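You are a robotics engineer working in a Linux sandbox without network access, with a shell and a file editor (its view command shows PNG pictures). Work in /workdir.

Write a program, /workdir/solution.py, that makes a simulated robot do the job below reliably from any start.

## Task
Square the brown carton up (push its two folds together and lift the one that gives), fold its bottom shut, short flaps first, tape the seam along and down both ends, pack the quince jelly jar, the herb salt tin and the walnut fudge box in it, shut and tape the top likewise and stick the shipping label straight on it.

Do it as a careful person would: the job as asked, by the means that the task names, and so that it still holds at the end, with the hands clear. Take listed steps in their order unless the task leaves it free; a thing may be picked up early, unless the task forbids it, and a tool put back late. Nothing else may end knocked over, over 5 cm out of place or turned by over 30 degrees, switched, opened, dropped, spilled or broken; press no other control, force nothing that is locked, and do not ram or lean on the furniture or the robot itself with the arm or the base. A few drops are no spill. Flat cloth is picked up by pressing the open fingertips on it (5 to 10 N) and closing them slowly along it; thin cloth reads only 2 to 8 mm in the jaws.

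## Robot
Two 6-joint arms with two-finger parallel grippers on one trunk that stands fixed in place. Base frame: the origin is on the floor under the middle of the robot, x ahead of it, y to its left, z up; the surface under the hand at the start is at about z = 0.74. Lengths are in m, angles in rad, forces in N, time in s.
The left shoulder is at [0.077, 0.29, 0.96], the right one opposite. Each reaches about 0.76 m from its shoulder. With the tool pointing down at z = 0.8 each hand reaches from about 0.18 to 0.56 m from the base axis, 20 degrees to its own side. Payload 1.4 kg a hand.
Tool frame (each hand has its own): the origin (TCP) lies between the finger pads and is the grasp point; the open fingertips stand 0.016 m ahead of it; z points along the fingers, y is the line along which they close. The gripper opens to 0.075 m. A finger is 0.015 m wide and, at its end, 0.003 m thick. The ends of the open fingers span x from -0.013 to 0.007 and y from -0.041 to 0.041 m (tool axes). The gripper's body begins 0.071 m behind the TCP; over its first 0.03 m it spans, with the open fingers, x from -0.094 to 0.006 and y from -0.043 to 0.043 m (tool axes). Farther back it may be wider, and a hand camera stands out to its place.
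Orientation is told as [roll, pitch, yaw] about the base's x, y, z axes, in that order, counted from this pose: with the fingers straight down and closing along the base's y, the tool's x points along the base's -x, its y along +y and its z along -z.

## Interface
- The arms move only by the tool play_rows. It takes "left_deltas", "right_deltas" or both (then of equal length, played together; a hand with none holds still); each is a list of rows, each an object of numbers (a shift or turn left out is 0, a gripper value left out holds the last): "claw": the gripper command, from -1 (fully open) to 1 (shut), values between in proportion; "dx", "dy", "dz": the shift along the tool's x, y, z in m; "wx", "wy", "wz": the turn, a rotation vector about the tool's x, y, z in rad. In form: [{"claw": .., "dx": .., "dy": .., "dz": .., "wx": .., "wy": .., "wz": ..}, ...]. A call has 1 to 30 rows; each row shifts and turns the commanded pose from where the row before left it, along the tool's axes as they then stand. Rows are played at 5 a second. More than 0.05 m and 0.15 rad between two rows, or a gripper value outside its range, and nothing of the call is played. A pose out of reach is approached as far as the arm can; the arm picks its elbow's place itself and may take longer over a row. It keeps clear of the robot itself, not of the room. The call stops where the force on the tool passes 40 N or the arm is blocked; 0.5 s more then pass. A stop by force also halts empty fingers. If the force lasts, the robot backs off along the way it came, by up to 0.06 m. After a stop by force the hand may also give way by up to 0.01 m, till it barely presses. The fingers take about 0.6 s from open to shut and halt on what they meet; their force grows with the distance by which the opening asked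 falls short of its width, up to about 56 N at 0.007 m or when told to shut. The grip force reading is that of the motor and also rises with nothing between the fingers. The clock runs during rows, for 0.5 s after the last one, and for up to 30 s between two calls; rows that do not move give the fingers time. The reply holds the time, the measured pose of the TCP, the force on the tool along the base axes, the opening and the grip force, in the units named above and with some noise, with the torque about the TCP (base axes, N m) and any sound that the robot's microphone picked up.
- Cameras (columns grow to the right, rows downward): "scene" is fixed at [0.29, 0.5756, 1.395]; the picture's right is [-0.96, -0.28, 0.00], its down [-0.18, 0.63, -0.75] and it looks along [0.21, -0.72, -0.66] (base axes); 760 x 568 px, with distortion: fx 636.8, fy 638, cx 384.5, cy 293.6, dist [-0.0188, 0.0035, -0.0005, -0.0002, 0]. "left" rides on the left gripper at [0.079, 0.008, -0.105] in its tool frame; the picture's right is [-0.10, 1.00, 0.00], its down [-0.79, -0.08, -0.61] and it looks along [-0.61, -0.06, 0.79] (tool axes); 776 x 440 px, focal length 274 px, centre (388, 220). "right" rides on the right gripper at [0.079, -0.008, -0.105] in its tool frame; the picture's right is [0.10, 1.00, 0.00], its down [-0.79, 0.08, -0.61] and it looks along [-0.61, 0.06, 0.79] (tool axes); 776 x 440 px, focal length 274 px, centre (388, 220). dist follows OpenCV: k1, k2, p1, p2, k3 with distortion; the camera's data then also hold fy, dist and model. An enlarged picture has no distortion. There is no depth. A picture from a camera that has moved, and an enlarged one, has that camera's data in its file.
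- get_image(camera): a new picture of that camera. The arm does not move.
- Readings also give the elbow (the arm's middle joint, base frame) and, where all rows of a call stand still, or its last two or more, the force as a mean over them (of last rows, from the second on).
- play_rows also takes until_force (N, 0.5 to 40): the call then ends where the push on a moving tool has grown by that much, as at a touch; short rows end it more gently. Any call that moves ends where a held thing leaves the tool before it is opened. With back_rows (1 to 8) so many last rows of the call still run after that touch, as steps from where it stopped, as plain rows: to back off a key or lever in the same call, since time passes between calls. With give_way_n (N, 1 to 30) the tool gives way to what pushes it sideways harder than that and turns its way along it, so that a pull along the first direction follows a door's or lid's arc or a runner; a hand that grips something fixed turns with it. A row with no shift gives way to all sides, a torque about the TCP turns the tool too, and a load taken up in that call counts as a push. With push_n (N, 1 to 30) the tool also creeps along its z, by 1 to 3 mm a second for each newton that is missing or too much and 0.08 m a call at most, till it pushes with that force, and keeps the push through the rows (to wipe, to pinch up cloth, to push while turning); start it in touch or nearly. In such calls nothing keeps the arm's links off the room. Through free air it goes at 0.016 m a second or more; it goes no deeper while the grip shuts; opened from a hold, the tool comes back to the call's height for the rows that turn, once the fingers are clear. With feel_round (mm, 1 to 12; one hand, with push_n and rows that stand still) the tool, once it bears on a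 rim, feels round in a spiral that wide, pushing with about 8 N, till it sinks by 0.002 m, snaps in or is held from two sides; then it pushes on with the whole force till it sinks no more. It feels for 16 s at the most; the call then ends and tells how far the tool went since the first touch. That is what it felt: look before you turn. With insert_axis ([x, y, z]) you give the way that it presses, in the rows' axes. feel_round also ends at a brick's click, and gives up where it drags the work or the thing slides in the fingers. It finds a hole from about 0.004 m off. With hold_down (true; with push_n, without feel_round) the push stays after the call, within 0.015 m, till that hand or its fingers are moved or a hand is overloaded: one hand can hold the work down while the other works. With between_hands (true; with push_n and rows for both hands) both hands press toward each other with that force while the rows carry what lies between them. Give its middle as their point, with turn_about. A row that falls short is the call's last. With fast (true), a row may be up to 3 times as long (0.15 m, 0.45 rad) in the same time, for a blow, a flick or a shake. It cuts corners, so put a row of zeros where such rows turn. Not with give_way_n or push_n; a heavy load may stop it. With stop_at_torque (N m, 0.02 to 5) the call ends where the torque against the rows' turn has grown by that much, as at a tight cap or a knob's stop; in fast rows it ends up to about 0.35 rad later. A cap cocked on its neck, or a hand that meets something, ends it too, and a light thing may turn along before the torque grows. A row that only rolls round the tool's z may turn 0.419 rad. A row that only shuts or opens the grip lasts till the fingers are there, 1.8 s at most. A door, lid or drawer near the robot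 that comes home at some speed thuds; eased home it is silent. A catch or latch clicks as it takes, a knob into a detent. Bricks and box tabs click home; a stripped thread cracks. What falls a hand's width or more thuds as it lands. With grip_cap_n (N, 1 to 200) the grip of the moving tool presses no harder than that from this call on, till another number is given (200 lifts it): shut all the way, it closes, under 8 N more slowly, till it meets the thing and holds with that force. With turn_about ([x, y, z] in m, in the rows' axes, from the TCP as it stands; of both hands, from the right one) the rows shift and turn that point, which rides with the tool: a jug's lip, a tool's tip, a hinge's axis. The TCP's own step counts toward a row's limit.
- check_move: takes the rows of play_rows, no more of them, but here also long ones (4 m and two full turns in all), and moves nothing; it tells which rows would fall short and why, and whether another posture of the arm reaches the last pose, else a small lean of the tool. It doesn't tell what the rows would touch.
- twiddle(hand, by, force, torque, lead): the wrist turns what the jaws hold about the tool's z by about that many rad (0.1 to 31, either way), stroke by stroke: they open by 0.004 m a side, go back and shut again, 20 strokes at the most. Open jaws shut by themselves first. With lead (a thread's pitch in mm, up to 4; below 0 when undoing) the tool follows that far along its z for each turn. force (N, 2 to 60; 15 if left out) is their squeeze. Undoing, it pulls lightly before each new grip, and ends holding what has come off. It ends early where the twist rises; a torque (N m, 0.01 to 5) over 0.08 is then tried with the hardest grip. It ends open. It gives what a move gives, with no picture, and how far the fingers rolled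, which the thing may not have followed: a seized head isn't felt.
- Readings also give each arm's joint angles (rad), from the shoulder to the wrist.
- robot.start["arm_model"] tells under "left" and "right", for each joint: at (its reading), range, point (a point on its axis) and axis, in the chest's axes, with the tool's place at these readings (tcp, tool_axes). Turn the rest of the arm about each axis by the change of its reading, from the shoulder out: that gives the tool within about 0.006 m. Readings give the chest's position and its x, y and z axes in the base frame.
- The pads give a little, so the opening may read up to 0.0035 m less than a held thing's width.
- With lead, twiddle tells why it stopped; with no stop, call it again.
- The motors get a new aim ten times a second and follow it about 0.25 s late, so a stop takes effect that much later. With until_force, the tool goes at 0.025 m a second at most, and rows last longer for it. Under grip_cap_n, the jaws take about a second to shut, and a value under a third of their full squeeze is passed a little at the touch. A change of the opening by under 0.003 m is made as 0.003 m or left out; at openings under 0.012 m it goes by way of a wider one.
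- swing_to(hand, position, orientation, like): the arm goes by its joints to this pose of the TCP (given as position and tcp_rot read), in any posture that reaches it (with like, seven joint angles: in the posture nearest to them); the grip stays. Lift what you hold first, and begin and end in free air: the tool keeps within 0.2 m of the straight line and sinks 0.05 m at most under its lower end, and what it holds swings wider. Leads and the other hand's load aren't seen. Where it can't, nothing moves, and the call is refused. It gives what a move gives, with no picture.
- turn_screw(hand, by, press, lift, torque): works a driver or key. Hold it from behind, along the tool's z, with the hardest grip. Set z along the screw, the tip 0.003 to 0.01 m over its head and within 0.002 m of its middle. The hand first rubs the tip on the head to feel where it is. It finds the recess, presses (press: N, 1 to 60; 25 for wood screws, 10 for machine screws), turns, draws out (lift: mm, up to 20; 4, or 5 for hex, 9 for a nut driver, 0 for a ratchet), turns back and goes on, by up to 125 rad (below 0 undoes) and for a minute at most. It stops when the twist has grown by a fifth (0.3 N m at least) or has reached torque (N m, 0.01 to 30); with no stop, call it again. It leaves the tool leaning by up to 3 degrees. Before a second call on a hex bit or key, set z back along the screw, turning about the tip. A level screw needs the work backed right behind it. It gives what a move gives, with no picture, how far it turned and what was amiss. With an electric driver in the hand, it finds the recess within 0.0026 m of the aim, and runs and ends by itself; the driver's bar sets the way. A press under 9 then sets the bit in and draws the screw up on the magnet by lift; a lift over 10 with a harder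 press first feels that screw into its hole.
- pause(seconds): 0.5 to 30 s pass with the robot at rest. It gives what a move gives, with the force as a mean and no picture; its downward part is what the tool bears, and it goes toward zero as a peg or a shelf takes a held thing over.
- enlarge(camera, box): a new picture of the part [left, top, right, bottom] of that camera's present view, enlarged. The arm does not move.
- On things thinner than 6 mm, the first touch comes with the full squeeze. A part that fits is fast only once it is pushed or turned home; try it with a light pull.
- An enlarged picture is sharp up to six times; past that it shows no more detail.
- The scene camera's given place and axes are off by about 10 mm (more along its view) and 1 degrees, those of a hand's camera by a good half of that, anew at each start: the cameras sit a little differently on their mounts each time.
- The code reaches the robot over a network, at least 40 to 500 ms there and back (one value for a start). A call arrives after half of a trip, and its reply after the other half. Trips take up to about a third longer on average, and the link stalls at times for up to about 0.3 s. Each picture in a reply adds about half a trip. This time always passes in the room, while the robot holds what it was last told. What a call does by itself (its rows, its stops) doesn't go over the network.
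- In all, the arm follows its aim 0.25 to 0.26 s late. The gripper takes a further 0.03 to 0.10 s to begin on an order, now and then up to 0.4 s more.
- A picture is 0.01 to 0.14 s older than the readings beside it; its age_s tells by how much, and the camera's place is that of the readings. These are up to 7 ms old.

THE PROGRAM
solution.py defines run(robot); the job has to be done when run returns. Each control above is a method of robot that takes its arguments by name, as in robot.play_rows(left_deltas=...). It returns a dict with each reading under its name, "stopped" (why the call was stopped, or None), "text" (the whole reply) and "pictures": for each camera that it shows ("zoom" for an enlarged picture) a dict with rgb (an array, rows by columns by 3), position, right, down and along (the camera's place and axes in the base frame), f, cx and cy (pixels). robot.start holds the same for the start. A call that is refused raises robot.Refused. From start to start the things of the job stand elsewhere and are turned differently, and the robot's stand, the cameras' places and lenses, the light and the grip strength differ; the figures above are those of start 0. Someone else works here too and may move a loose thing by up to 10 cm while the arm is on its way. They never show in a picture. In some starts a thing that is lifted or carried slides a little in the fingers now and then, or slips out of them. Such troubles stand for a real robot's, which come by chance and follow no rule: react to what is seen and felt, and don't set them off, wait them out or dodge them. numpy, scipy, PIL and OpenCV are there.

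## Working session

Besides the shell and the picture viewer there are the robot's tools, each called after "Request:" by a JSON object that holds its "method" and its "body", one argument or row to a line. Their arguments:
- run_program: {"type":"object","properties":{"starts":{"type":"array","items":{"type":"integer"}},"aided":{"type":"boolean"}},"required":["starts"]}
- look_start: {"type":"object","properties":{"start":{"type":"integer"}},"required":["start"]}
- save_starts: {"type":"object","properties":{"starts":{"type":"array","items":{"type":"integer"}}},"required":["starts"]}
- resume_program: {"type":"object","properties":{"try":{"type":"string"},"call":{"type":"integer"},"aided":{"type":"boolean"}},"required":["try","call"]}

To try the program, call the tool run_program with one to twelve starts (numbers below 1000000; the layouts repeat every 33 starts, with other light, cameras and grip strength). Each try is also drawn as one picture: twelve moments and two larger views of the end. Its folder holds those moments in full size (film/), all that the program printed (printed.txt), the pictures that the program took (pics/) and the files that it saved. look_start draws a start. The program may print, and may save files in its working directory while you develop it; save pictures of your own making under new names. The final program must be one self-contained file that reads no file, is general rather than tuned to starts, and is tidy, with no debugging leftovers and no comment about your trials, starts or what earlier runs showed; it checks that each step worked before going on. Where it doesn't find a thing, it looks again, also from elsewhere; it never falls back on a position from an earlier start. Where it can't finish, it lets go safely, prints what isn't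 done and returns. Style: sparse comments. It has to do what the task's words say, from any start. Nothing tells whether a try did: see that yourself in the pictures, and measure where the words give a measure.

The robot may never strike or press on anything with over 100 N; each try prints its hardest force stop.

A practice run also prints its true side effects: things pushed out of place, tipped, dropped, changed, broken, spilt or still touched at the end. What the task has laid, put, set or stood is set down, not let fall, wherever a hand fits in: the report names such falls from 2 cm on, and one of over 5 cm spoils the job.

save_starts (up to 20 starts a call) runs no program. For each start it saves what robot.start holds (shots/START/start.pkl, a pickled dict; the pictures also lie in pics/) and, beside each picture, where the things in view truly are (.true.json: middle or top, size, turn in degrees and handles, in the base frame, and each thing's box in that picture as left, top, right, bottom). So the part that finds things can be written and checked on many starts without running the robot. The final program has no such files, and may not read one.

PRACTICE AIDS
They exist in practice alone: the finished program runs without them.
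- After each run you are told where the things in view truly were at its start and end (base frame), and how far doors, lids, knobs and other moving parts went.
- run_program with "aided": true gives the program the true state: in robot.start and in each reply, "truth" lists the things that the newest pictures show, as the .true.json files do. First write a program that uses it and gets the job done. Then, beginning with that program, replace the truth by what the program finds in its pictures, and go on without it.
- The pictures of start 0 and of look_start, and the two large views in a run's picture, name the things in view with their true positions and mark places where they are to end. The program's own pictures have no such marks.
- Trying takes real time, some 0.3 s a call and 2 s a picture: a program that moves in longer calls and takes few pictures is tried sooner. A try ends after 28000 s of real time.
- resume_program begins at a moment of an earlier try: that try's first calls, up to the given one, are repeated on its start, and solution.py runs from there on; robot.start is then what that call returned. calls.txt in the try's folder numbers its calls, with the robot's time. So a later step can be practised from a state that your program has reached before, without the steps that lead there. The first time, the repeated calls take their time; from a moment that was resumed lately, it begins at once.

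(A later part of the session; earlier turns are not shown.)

```bash
cd /workdir; wc -l src/*.py dev/lab.py; cat solution.py
```

```text
   159 src/a_geom.py
   257 src/b_arm.py
   270 src/c_rig.py
   100 src/d_things.py
   175 src/e_camera.py
   150 src/f_survey.py
   143 src/g_seeing.py
   365 src/h_carton.py
   141 src/i_shut.py
   137 src/j_pack.py
   163 src/k_tape.py
   105 src/l_label.py
   244 src/m_job.py
   186 dev/lab.py
  2595 total
import sys; sys.path.insert(0,'/workdir/dev')
from lab import *
def run(robot):
    start(robot,range(11))
```

```bash
cd /workdir; cat src/a_geom.py src/b_arm.py
```

```text
"""Squares up a carton, tapes its bottom, packs it, tapes its top and labels it."""
import re
from contextlib import suppress

import cv2
import numpy as np
from scipy.ndimage import map_coordinates
from scipy.spatial.transform import Rotation

HANDS = ('left', 'right')
SIDE = {'left': -1.0, 'right': 1.0}
TABLE = 0.74
EX, EY, EZ = np.eye(3)
rad = np.radians


class Failed(Exception):
    """A step could not be done."""


def need(ok, what):
    if not ok:
        raise Failed(what)


# ---------------------------------------------------------------- geometry

def spin(axis, angle):
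    c, s = np.cos(angle), np.sin(angle)
    R = np.zeros(np.shape(angle) + (3, 3))
    i, j = (axis + 1) % 3, (axis + 2) % 3
    R[..., axis, axis] = 1
    R[..., i, i] = R[..., j, j] = c
    R[..., i, j], R[..., j, i] = -s, s
    return R


def rx(angle):
    return spin(0, angle)


def ry(angle):
    return spin(1, angle)


def rz(angle):
    return spin(2, angle)


def rotv(v):
    return Rotation.from_rotvec(v).as_matrix()


def logr(R):
    return Rotation.from_matrix(R).as_rotvec()


def unit(v):
    v = np.asarray(v, float)
    return v / np.maximum(np.linalg.norm(v, axis=-1, keepdims=True), 1e-12)


def wrap(angle, period=2 * np.pi):
    return (angle + period / 2) % period - period / 2


def pose(R, p=(0, 0, 0)):
    T = np.zeros(np.broadcast_shapes(np.shape(R)[:-2], np.shape(p)[:-1]) + (4, 4))
    T[..., :3, :3], T[..., :3, 3], T[..., 3, 3] = R, p, 1
    return T


def shift(p):
    return pose(np.eye(3), p)


def planar(x, y, yaw, z=TABLE):
    return pose(rz(yaw), [x, y, z])


def inv(T):
    R = np.swapaxes(T[..., :3, :3], -1, -2)
    return pose(R, -(R @ T[..., :3, 3:])[..., 0])


def apply(T, P):
    P = np.asarray(P, float)
    if P.ndim == 1:
        return T[..., :3, :3] @ P + T[..., :3, 3]
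    return P @ np.swapaxes(T[..., :3, :3], -1, -2) + T[..., None, :3, 3]


def axes(z, x):
    """Rotation with the given z axis and its x axis as near to x as can be."""
    z = unit(z)
    x = unit(x - z * np.dot(x, z))
    return np.c_[x, np.cross(z, x), z]


def between(A, B, t):
    return pose(A[:3, :3] @ rotv(logr(A[:3, :3].T @ B[:3, :3]) * t), A[:3, 3] + (B[:3, 3] - A[:3, 3]) * t)


def gap(A, B):
    return np.linalg.norm(A[:3, 3] - B[:3, 3]), np.linalg.norm(logr(A[:3, :3].T @ B[:3, :3]))


def nudge(T, v):
    return T @ pose(rotv(v[3:]), v[:3])


def heading(v):
    return np.arctan2(v[1], v[0])


def grid(*values):
    """All combinations of the values, as one array for each."""
    return [v.ravel() for v in np.meshgrid(*values, indexing='ij')]


def raised(T, by):
    return shift(EZ * by) @ T


def box(T, lo, hi):
    lo, hi = np.array(lo, float), np.array(hi, float)
    return inv(T @ shift((lo + hi) / 2)), np.abs(hi - lo) / 2, 0.0


def cylinder(T, radius, z0, z1):
    return inv(T @ shift(EZ * (z0 + z1) / 2)), EZ * abs(z1 - z0) / 2, radius


def rod(a, b, radius):
    d = np.subtract(b, a)
    return cylinder(pose(axes(d, [.3, .5, .7]), a), radius, -radius / 2, np.linalg.norm(d) + radius / 2)


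def grown(solids, by):
    return {name: (frame, half + by, radius) for name, (frame, half, radius) in solids.items()}


def distance(solid, P):
    frame, half, radius = solid
    d = np.maximum(np.abs(P @ frame[:3, :3].T + frame[:3, 3]) - half, 0)
    flat = np.maximum(np.sqrt(d[..., 0] ** 2 + d[..., 1] ** 2) - radius, 0)
    return np.sqrt(flat ** 2 + d[..., 2] ** 2)


def shell(lo, hi, step):
    grid = [np.linspace(a, b, max(2, round((b - a) / step) + 1)) for a, b in zip(lo, hi)]
    P = np.stack(np.meshgrid(*grid, indexing='ij'), -1).reshape(-1, 3)
    return P[(np.isclose(P, lo) | np.isclose(P, hi)).any(1)]


def rings(centre, radius, heights, count=12):
    a = np.linspace(0, 2 * np.pi, count, endpoint=False)
    return np.vstack([np.c_[centre[0] + radius * np.cos(a), centre[1] + radius * np.sin(a), np.full(count, z)]
                      for z in heights])
# ---------------------------------------------------------------- the arms

LOW = np.array([-2.583, -1.536, 0.035, -1.536, 0.035, -2.059])
HIGH = np.array([3.019, 2.059, 3.054, 1.536, 3.107, 2.059])
STIFFNESS = np.array([80, 80, 80, 10, 10, 10.0])
UPPER, FORE, BEND, WRIST = 0.264, 0.2523, 0.2402, 0.0737
FLANGE = np.array([0.0442, 0.0, 0.1665])
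DOWN = np.diag([-1.0, 1.0, -1.0])
TIP = np.array([0.003, 0.0, 0.016])
OPEN = 0.075


def base_of(hand):
    return np.array([0.06, -0.3 * SIDE[hand], 0.96])


def chain(hand, q):
    """Tool pose, points along the arm from the shoulder to the wrist's motor, and the elbow's two sides."""
    s = SIDE[hand]
    q = np.moveaxis(q, -1, 0)
    H = rz(s * q[0])
    shoulder = base_of(hand) + H[..., 0] * 0.02
    elbow = shoulder + (H @ ry(q[1]))[..., 2] * UPPER
    wrist = elbow + (H @ ry(q[1] + q[2] - BEND))[..., 2] * FORE
    F = H @ ry(q[1] + q[2] + q[3])
    end = wrist + F[..., 2] * WRIST
    R = F @ rx(s * (q[4] - np.pi / 2)) @ rz(s * q[5])
    forearm = elbow - (H @ ry(q[1] + q[2]))[..., 0] * FORE * np.sin(BEND)
    joints = (shoulder, elbow, forearm, wrist, end, end - F[..., 0] * 0.058)
    return pose(R, end + R @ FLANGE), joints, (elbow - H[..., 1] * 0.028, elbow + H[..., 1] * 0.028)


def fk(hand, q):
    return chain(hand, q)[0]


def ik(hand, T):
    """Joint angles, and how far they stay from their limits."""
    s, R = SIDE[hand], T[..., :3, :3]
    d = T[..., :3, 3] - R @ FLANGE - base_of(hand)
    swing = np.arctan2(d[..., 1], d[..., 0])
    Q = rz(-swing) @ R
    yaw = np.arcsin(np.clip(-Q[..., 1, 2], -1, 1))
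    pitch = wrap(np.arctan2(Q[..., 0, 2], Q[..., 2, 2]) - 2.3) + 2.3
    M = rx(-yaw) @ ry(-pitch) @ Q
    r = np.hypot(d[..., 0], d[..., 1]) - 0.02 - WRIST * np.sin(pitch)
    z = d[..., 2] - WRIST * np.cos(pitch)
    span = np.hypot(r, z)
    bend = np.arccos(np.clip((span ** 2 - UPPER ** 2 - FORE ** 2) / (2 * UPPER * FORE), -1, 1))
    lean = np.arctan2(r, z) - np.arctan2(FORE * np.sin(bend), UPPER + FORE * np.cos(bend))
    q = np.stack([s * swing, lean, bend + BEND, pitch - lean - bend - BEND, s * yaw + np.pi / 2,
                  s * np.arctan2(M[..., 1, 0], M[..., 0, 0])], -1)
    return q, np.minimum(np.minimum(q - LOW, HIGH - q).min(-1), (UPPER + FORE - span) * 10)


def within_reach(hand, T, margin=0.12):
    """The pose, with the tool tipped away from the shoulder as far as the wrist needs it."""
    across = unit(np.cross(T[:3, 3] - base_of(hand), EZ))
    tipped = pose(rotv(rad(np.arange(0, 60, 2.0))[:, None] * across) @ T[:3, :3], T[:3, 3])
    return tipped[np.argmax(np.minimum(ik(hand, tipped)[1], margin))]


def levers(hand, q, point):
    """How a point of the tool moves with each joint."""
    P = apply(fk(hand, q[..., None, :] + np.r_[np.zeros((1, 6)), np.eye(6)] * 1e-6), point)
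    return (P[..., 1:, :] - P[..., :1, :]) / 1e-6


def leaning(hand, q, push, point=TIP):
    """The angles that have to be asked of the soft joints for a push at q."""
    return q + levers(hand, q, point) @ push / STIFFNESS


# Sections of a finger: z, least x and thickness.
SECTIONS = np.array([[.016, -.002, .003], [0, -.018, .005], [-.02, -.038, .012], [-.037, -.057, .02],
                     [-.052, -.093, .025], [-.066, -.093, .025]])


def finger_points():
    points = []
    for z in (.016, .008, 0, -.008, -.016, -.025, -.034, -.043, -.052, -.064):
        x, thick = (np.interp(-z, -SECTIONS[:, 0], SECTIONS[:, k]) for k in (1, 2))
        points += [[u, y, z] for u in np.linspace(x, .007, 2 + int((.007 - x) / .016)) for y in (0, thick)]
    return np.array(points)


FINGER = finger_points()
PALM = np.vstack([shell([-.095, -.042, -.086], [.007, .042, -.062], .018),
                  rings([-.044, 0], .029, np.arange(-.1, -.2, -.02), 10),
                  shell([.077, -.019, -.132], [.099, .019, -.11], .02),
                  [[x, 0, -.122] for x in np.arange(-.01, .08, .015)]])
FIXTURES = {'table': box(np.eye(4), [.2, -1, .6], [1.2, 1, TABLE]),
            'slab': box(np.eye(4), [-.3, -.39, .8], [.163, .39, .896]),
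            **{hand + ' base': cylinder(shift(base_of(hand)), .065, -.07, .05) for hand in HANDS}}

TRUNK = {name: solid for name, solid in FIXTURES.items() if name != 'table'}
REST = {'left': fk('left', np.array([.3, -.75, 1.8, 1.3, 1.57, -.3])),
        'right': fk('right', np.array([.15, -.6, 1.85, 1.3, 1.57, .3]))}


def hand_points(width):
    finger = FINGER + EY * width / 2
    return np.vstack([finger, finger * [1, -1, 1], PALM])


def arm_solids(hand, T, width, cuts=(.016, 0, -.02, -.052)):
    _, joints, elbow = chain(hand, ik(hand, T)[0])
    solids = [*(rod(a, b, .042) for a, b in [*zip(joints, joints[1:]), elbow]),
              box(T, [-.095, -.042, -.086], [.007, .042, cuts[-1]]), box(T, [-.015, -.019, -.132], [.099, .019, -.11]),
              cylinder(T @ shift([-.044, 0, 0]), .03, -.2, -.08)]
    for z0, z1 in zip(cuts, cuts[1:]):
        x, thick = (np.interp(-max(z1, z0 - 0.017), -SECTIONS[:, 0], SECTIONS[:, k]) for k in (1, 2))
        solids += [box(T, [x, s * width / 2, z0], [.007, s * (width / 2 + thick), z1]) for s in (-1, 1)]
    return {f'{hand} arm {k}': solid for k, solid in enumerate(solids)}


def clearance(hand, q, points, solids, grace=0.0, most=0.03):
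    """Least distance of the arm and of the tool's points from the solids, for each row of q."""
    T, joints, elbow = chain(hand, q)
    spans = (np.linspace(.55, 1, 4), [1], np.linspace(.16, 1, 6), [.5, 1], [1])
    links = np.stack([*elbow, *(a + (b - a) * t for a, b, span in zip(joints, joints[1:], spans) for t in span)], 1)
    P = apply(T, points)
    middle = points.mean(0)
    radius = np.linalg.norm(points - middle, axis=1).max()
    middle = apply(T, middle)
    least = np.full(len(q), most)
    for name, solid in solids.items():
        if name != hand + ' base':
            least = np.minimum(least, distance(solid, links).min(1) - .042)
        near = np.flatnonzero(distance(solid, middle) < radius + least)
        if len(near):
            least[near] = np.minimum(least[near], (distance(solid, P[near]) + grace).min(1))
    return least


def orientations(count=6000):
    """Rotations spread evenly (a super-Fibonacci spiral)."""
    k = np.arange(count) + 0.5
    r, s = np.sqrt(k / count), np.sqrt(1 - k / count)
    a, b = 2 * np.pi * k / np.sqrt(2), 2 * np.pi * k / 1.533751168755204
    return Rotation.from_quat(np.c_[r * np.sin(a), r * np.cos(a), s * np.sin(b), s * np.cos(b)]).as_matrix()


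ORIENTATIONS = orientations()
WOBBLES = rotv(np.random.default_rng(0).normal(size=(60, 3)))


def best_of(hand, options, stages, points, grace=0.0, cost=0.0, room=0.02):
    """Rates ways to hold the tool. stages: (frame, solids[, push]); the tool stands at frame @ option in each."""
    q, margin = ik(hand, np.array([stage[0] for stage in stages])[:, None] @ options)
    for k, stage in enumerate(stages):
        if len(stage) > 2:
            q[k] = leaning(hand, q[k], stage[2])
            margin[k] = np.minimum(margin[k], ik(hand, fk(hand, q[k]))[1] + 0.15)
    reach = np.minimum(margin.min(0) / 0.3, 1)
    reach[np.abs(np.diff(q, axis=0)).max((0, 2), initial=0) > 2.5] = -1
    cost = np.broadcast_to(cost, reach.shape)
    order = np.argsort(cost - reach)
    best = (-np.inf, 0, -9.0)
    for part in np.array_split(order, 1 + len(order) // 24):
        merit = reach[part].copy()
        for k, (_, solids, *_) in enumerate(stages):
            alive = np.flatnonzero((merit - cost[part] > best[0]) & (merit > 0))
            if len(alive):
                free = clearance(hand, q[k, part[alive]], points, solids, grace, room)
                merit[alive] = np.minimum(merit[alive], free / room)
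        k = np.argmax(merit - cost[part])
        if merit[k] - cost[part[k]] > best[0]:
            best = (merit[k] - cost[part[k]], part[k], merit[k])
    return best[1], best[2]


def select(hand, what, options, stages, points, cost=0.0, room=0.012):
    k, merit = best_of(hand, options, stages, points, 0.0, cost, room)
    need(merit > 0.1, f'the {hand} hand finds no way to {what}')
    return k


def choose(hand, stages, cost, point=TIP, width=0.0, options=ORIENTATIONS):
    """Best way to touch the origins of the stages' frames with a point of the tool, and its merit (1 at best)."""
    points = hand_points(width)
    grace = np.maximum(0, 0.02 - 0.4 * np.linalg.norm(points - point, axis=1))
    for spread in (0.1, 0.04, None):
        costs = cost(options)
        options, costs = options[costs < 1], costs[costs < 1]
        holds = pose(options, -options @ point)
        k, merit = best_of(hand, holds, stages, points, grace, costs)
        if spread:
            options = options[k] @ rotv(np.r_[np.zeros((1, 3)), logr(WOBBLES) * spread])
    return holds[k], merit


def variants(R, *turns, weight=0.3):
    """R turned about each of the given axes by up to so many degrees either way, and a cost for each."""
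    options = np.reshape(R, (-1, 3, 3))
    cost = np.zeros(len(options))
    for axis, most in turns:
        angles = rad(np.linspace(-most, most, 1 + 2 * min(7, round(most / 6))))
        options = (rotv(angles[:, None] * unit(axis))[:, None] @ options).reshape(-1, 3, 3)
        cost = np.hypot(weight * angles[:, None] * (45 / most) ** 0.5, cost).ravel()
    return options, cost


def route(hand, start, goal, points, solids, room=0.022):
    """Joint angles that lead from start to goal clear of the solids, or None."""
    ends = np.array([start, goal])
    tight = np.minimum(room, clearance(hand, ends, points, solids) - 0.002)

    def free(a, b):
        q = a + (b - a) * np.linspace(0, 1, 2 + int(np.abs((b - a) * [2, 2, 2, 1, 1, .5]).max() / .05))[1:, None]
        away = np.abs(q[:, None] - ends).max(-1)
        wanted = np.minimum(room, (tight + 0.04 * np.maximum(away - 0.1, 0)).min(1))
        return (clearance(hand, q, points, solids) >= wanted).all() and fk(hand, q)[:, 0, 3].min() > 0.17

    if free(start, goal):
        return [start, goal]
    random = np.random.default_rng(1)
    trees = [[start], [goal]]
    parents = [[None], [None]]

    def grow(side, target, steps):
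        k = int(np.argmin(np.linalg.norm(np.array(trees[side]) - target, axis=1)))
        for _ in range(steps):
            d = target - trees[side][k]
            step = trees[side][k] + d * min(1, 0.3 / max(np.linalg.norm(d), 1e-9))
            if not free(trees[side][k], step):
                break
            trees[side].append(step)
            parents[side].append(k)
            k = len(trees[side]) - 1
            if np.allclose(step, target):
                return k, True
        return k, False

    for turn in range(1500):
        side = turn % 2
        middle = start + (goal - start) * random.random() + [0, -.2, -.1, 0, 0, 0]
        target = np.clip(middle + random.normal(size=6) * min(.7, .25 + turn / 300), LOW + .12, HIGH - .12)
        target[2] = max(target[2], BEND + 0.35)
        k = grow(side, target, 2)[0]
        j, met = grow(1 - side, trees[side][k], 20)
        if met:
            halves = []
            for tree, parent, i in zip(trees, parents, (j, k) if side else (k, j)):
                halves.append([])
                while i is not None:
                    halves[-1].append(tree[i])
                    i = parent[i]
            path = halves[0][::-1] + halves[1][1:]
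            for _ in range(2):
                short, i = [start], 0
                while i < len(path) - 1:
                    i = next((j for j in range(len(path) - 1, i + 1, -1) if free(path[i], path[j])), i + 1)
                    short.append(path[i])
                path = [a + (b - a) * t for a, b in zip(short, short[1:]) for t in (0, .3, .7)] + [goal]
            return short
    return None
```

```bash
cd /workdir; cat src/c_rig.py
```

```text
# ---------------------------------------------------------------- moving

FRICTION = np.array([.006, .005, .007, .01, .012, .012])
BEARING = np.array([1, 2.7, 2.2, 1, 1, 1])
PLAY = np.array([.003, .0025, .0015, .0015, .002, .002])
FLEX, HAND_WEIGHT, HAND_CENTRE = 0.1, 12.0, np.array([-.035, 0, -.1])


def timed(poses, step, turn):
    """Poses along a path, one a row, with a gentle start and end."""
    ends = np.r_[0, np.cumsum([max(d / step, a / turn, 1e-6) for d, a in map(gap, poses, poses[1:])])]
    for n in range(1, 999):
        k = np.arange(n)
        speed = np.minimum(1, np.minimum((k + 1) / 2, (n - k) ** 1.5 / 8))
        if speed.sum() >= ends[-1] or (n >= 3 and ends[-1] < 0.3):
            break
    places = np.interp(np.cumsum(speed) / speed.sum() * ends[-1], ends, np.arange(len(ends)))
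    pieces = np.minimum(places.astype(int), len(poses) - 2)
    return [between(poses[i], poses[i + 1], t - i) for i, t in zip(pieces, places)]


class Arm:
    """One arm: turns wanted true poses and pushes into rows, allowing for offsets, friction and give."""

    def __init__(self, hand, reading):
        self.hand, self.point = hand, TIP
        self.offsets, self.trunk, self.mount = np.zeros(6), np.eye(4), np.eye(4)
        self.lag = np.zeros(6)
        self.note(reading)
        self.carry()
        self.jaws = self.width
        self.lens = inv(self.read) @ camera_pose(reading['pictures'][hand])
        self.sync()

    def note(self, reading):
        roll, pitch, yaw = reading[self.hand + '_tcp_rot']
        self.read = pose(rz(yaw) @ ry(pitch) @ rx(roll) @ DOWN, reading[self.hand + '_position'])
        self.width = reading[self.hand + '_width']

    def sync(self):
        self.trim, self.push = np.zeros(6), np.zeros(3)
        self.command, self.aim, self.doubt = self.read, self.now(), 1.0

    def realign(self):
        """After a free move, corrects the running sum of the rows by where the arm has come to rest."""
        if not self.weight:
            q = ik(self.hand, self.read)[0]
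            self.command, self.doubt = between(self.command, fk(self.hand, q + self.drag(q)), self.doubt), 0.3

    def carry(self, points=(), weight=0.0, centre=TIP, held=None):
        """Notes a load: its shape and weight, and in held its name and the tool's pose on it."""
        self.load, self.weight, self.centre, self.held = np.reshape(points, (-1, 3)), weight, centre, held
        self.held_width = self.width

    def lost_load(self):
        return self.held is not None and self.width < self.held_width - 0.012

    def points(self):
        return np.vstack([hand_points(self.jaws), self.load])

    def give(self, q, push):
        """How far the motors yield to the push and the load."""
        return leaning(self.hand, q, push, self.point) + leaning(self.hand, q, EZ * self.weight, self.centre) - 2 * q

    def own(self, q):
        return leaning(self.hand, q, EZ * HAND_WEIGHT, HAND_CENTRE) - q

    def slack(self, q, push):
        """How far the motors stand from the links."""
        return FLEX * (self.give(q, push) + self.own(q)) + self.lag * PLAY - self.offsets

    def drag(self, q):
        """How far friction and weight keep the motors from their command."""
        own = self.own(q)
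        return self.lag * (FRICTION + 0.11 * np.abs(own * BEARING + self.give(q, self.push))) + 0.06 * own

    def joints(self):
        q = ik(self.hand, self.read)[0]
        return q - self.slack(q, self.push)

    def now(self):
        return self.trunk @ fk(self.hand, self.joints())

    def angles(self, T):
        return ik(self.hand, inv(self.trunk) @ T)[0]

    def asked(self, T, push):
        """The angles to ask for, so that the tool stands at T and pushes so."""
        q = self.angles(T)
        return q + self.give(q, push) + self.slack(q, push)

    def row(self, T):
        q = self.angles(T)
        step = q - self.angles(self.aim)
        self.aim = T
        self.lag = np.clip(self.lag + step / 0.002, -1, 1)
        self.trim = self.trim * np.exp(-np.abs(step) / 0.05)
        D = inv(self.command) @ fk(self.hand, self.asked(T, self.push) + self.drag(q) + self.trim)
        v = np.r_[D[:3, 3], logr(D[:3, :3])]
        v /= max(1, np.linalg.norm(v[:3]) / 0.0499, np.linalg.norm(v[3:]) / 0.1499)
        self.command = nudge(self.command, v)
        return dict(zip(('dx', 'dy', 'dz', 'wx', 'wy', 'wz'), map(float, v)))


class Rig:
    """Both arms, and the solids that they have to keep clear of."""

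    def __init__(self, robot):
        self.robot = robot
        self.arms = {hand: Arm(hand, robot.start) for hand in HANDS}
        self.things, self.sounds = {}, []
        self.scene, self.scene_fix = robot.start['pictures']['scene'], np.eye(4)

    def __getitem__(self, hand):
        return self.arms[hand]

    def call(self, name, **arguments):
        reply = getattr(self.robot, name)(**arguments)
        if 'left_position' in reply:
            for arm in self.arms.values():
                arm.note(reply)
        self.sounds += re.findall(r'\b(?:rip|snap)\b', reply['text'])
        return reply

    def solids(self, hand=None, without=(), **more):
        """All known solids; with a hand, those of the other arm too."""
        solids = dict(FIXTURES)
        for thing, parts in {**self.things, **more}.items():
            if thing not in without:
                solids.update({f'{thing} {name}': part for name, part in parts.items()})
        if hand:
            other = self[other_of(hand)]
            solids.update(arm_solids(other.hand, other.aim, other.jaws))
            if len(other.load):
                solids['load'] = box(other.aim, other.load.min(0), other.load.max(0))
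        return solids

    def view(self, camera, around=None, margin=0.002):
        """A new picture. That of the scene is enlarged to the part that holds the given points."""
        if camera == 'scene':
            size = np.array(self.scene['rgb'].shape[1::-1])
            middle, half = size / 2, size / 2
            if around is not None:
                Y = apply(inv(self.scene_fix @ camera_pose(self.scene)), around)
                pixels = Y[:, :2] / Y[:, 2:] * self.scene['f'] + [self.scene['cx'], self.scene['cy']]
                half = half * np.clip((np.ptp(pixels, axis=0) / size).max(), 0.25, 1)
                middle = np.clip((pixels.min(0) + pixels.max(0)) / 2, half, size - half)
            corners = [int(v) for v in np.r_[middle - half, middle + half]]
            data = self.call('enlarge', camera=camera, box=corners)['pictures']['zoom']
            T = self.scene_fix @ camera_pose(data)
        else:
            data, arm = self.call('get_image', camera=camera)['pictures'][camera], self[camera]
            arm.read = camera_pose(data) @ inv(arm.lens)
            T = arm.now() @ arm.mount @ arm.lens
        return View(camera, data, T, self.blockers(T[:3, 3], margin))

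    def blockers(self, eye, margin=0.002):
        """The solids of the robot that may stand in a camera's way."""
        solids = []
        for hand, arm in self.arms.items():
            solids += grown(arm_solids(hand, arm.now(), arm.width, np.linspace(.016, -.06, 12)), margin).values()
            if len(arm.load):
                solids.append(box(arm.now(), arm.load.min(0), arm.load.max(0)))
        return [solid for solid in solids if distance(solid, eye) > 0.012]

    def play(self, paths, jaws=None, pushes=None, late=False, **options):
        """Follows a pose a row with each hand, while its push goes over to the one given."""
        count = max(map(len, paths.values()))
        pushes = {hand: push if np.ndim(push) == 2 else np.linspace(self[hand].push, push, count + 1)[1:]
                  for hand, push in (pushes or {}).items()}
        for hand, path in paths.items():
            need(ik(hand, np.array(path))[1].min() > -0.02, f'the {hand} hand cannot reach')
        jaws = {hand: np.atleast_1d(widths) for hand, widths in (jaws or {}).items()}
        for hand, widths in jaws.items():
            self[hand].jaws = widths[-1]
        for first in range(0, count, 30):
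            rows = {hand + '_deltas': [] for hand in paths}
            for i in range(first, min(count, first + 30)):
                for hand, path in paths.items():
                    arm = self[hand]
                    if hand in pushes:
                        arm.push = pushes[hand][i]
                    row = arm.row(path[min(i, len(path) - 1)])
                    if hand in jaws and (not late or i >= len(path) - 4):
                        row['claw'] = float(np.clip(1 - 2 * jaws[hand][min(i, len(jaws[hand]) - 1)] / OPEN, -1, 1))
                    rows[hand + '_deltas'].append(row)
            reply = self.call('play_rows', **rows, **options)
            if reply['stopped'] or any('out of reach' in key for key in reply):
                for hand in HANDS if reply['stopped'] else paths:
                    self[hand].sync()
                need(not reply['stopped'], f"the arm was stopped ({reply['stopped']})")
                need(max(gap(self[hand].aim, path[-1])[0] for hand, path in paths.items()) < 0.02, 'a hand fell short')
                return
            need(not any(arm.lost_load() for arm in self.arms.values()), 'a thing slipped out of the fingers')

    def move(self, step=0.035, turn=0.11, jaws=None, pushes=None, **goals):
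        """Straight moves through the given pose or poses of each hand."""
        paths = {hand: timed([self[hand].aim, *np.reshape(goal, (-1, 4, 4))], step, turn)
                 for hand, goal in goals.items()}
        self.play(paths, jaws, pushes)

    def together(self, goals, step=0.015, turn=0.09, jaws=None, pushes=None):
        """Like move, with the fingertips of both hands passing their poses at the same times."""
        ways = {hand: [T @ shift(TIP) for T in (self[hand].aim, *np.reshape(goal, (-1, 4, 4)))]
                for hand, goal in goals.items()}
        lengths = np.max([[max(d / step, a / turn) for d, a in map(gap, way, way[1:])] for way in ways.values()], 0)
        ends = np.r_[0, np.cumsum(lengths + 1e-6)]
        clock = [T[0, 3] for T in timed([np.eye(4), shift(EX * ends[-1])], 1, 1)]
        places = np.minimum(np.interp(clock, ends, np.arange(len(ends))), len(lengths) - 1e-9)
        self.play({hand: [between(way[int(t)], way[int(t) + 1], t % 1) @ shift(-TIP) for t in places]
                   for hand, way in ways.items()}, jaws, pushes)

    def press(self, rows=4, **pushes):
        self.play({hand: [self[hand].aim] * rows for hand in pushes}, pushes=pushes)

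    def grip(self, hand, width, rows=1, **options):
        self.play({hand: [self[hand].aim] * rows}, {hand: width}, **options)

    def path_to(self, hand, goal, jaws, solids):
        arm = self[hand]
        q, margin = ik(hand, goal)
        need(margin > 0, f'the {hand} hand cannot reach')
        points = np.vstack([arm.points(), hand_points(jaws)[:2 * len(FINGER)]])
        corners = route(hand, ik(hand, arm.aim)[0], q, points, solids)
        need(corners, f'no free way for the {hand} hand')
        steps = [a + (b - a) * t for a, b in zip(corners, corners[1:]) for t in np.arange(12) / 12]
        return timed(list(fk(hand, np.array(steps + [q]))), 0.042, 0.13)

    def travel(self, jaws=None, without=(), **goals):
        """Takes the hands to their goals round all that is known, together where that is safe."""
        jaws = jaws or {}
        if len(goals) == 2:
            paths = {hand: self.path_to(hand, goal, jaws.get(hand, self[hand].jaws), self.solids(None, without))
                     for hand, goal in goals.items()}
            if self.apart(paths):
                self.sweep(paths, jaws)
                return
        for hand, goal in goals.items():
            path = self.path_to(hand, goal, jaws.get(hand, self[hand].jaws), self.solids(hand, without))
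            self.sweep({hand: path}, jaws)

    def sweep(self, paths, jaws):
        self.play(paths, {hand: jaws[hand] for hand in paths if hand in jaws}, dict.fromkeys(paths, 0 * EZ), late=True)
        for hand, path in paths.items():
            if len(path) > 4 and gap(self[hand].now(), self[hand].aim)[0] < 0.03:
                self[hand].realign()

    def apart(self, paths):
        for i in range(max(map(len, paths.values()))):
            left, right = (paths[hand][min(i, len(paths[hand]) - 1)] for hand in HANDS)
            solids = arm_solids('left', left, OPEN)
            if clearance('right', ik('right', right)[0][None], self['right'].points(), solids)[0] < 0.025:
                return False
        return True

    def settle(self, *hands, tries=2, within=0.002):
        """Takes out what friction has left of the way to the aim."""
        for _ in range(tries):
            off = [h for h in hands if (np.array(gap(self[h].now(), self[h].aim)) > [within, 0.015]).any()]
            for arm in map(self.arms.get, off):
                miss = arm.angles(arm.aim) - arm.joints()
                large = np.abs(miss) > 0.002
                arm.trim = np.where(large, np.where(np.sign(miss) * arm.lag > 0.9, arm.trim + miss, 0), arm.trim)
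                arm.lag = np.where(large, np.sign(miss), arm.lag)
            if off:
                self.play({hand: [self[hand].aim] * 2 for hand in off})


def other_of(hand):
    return 'left' if hand == 'right' else 'right'
```

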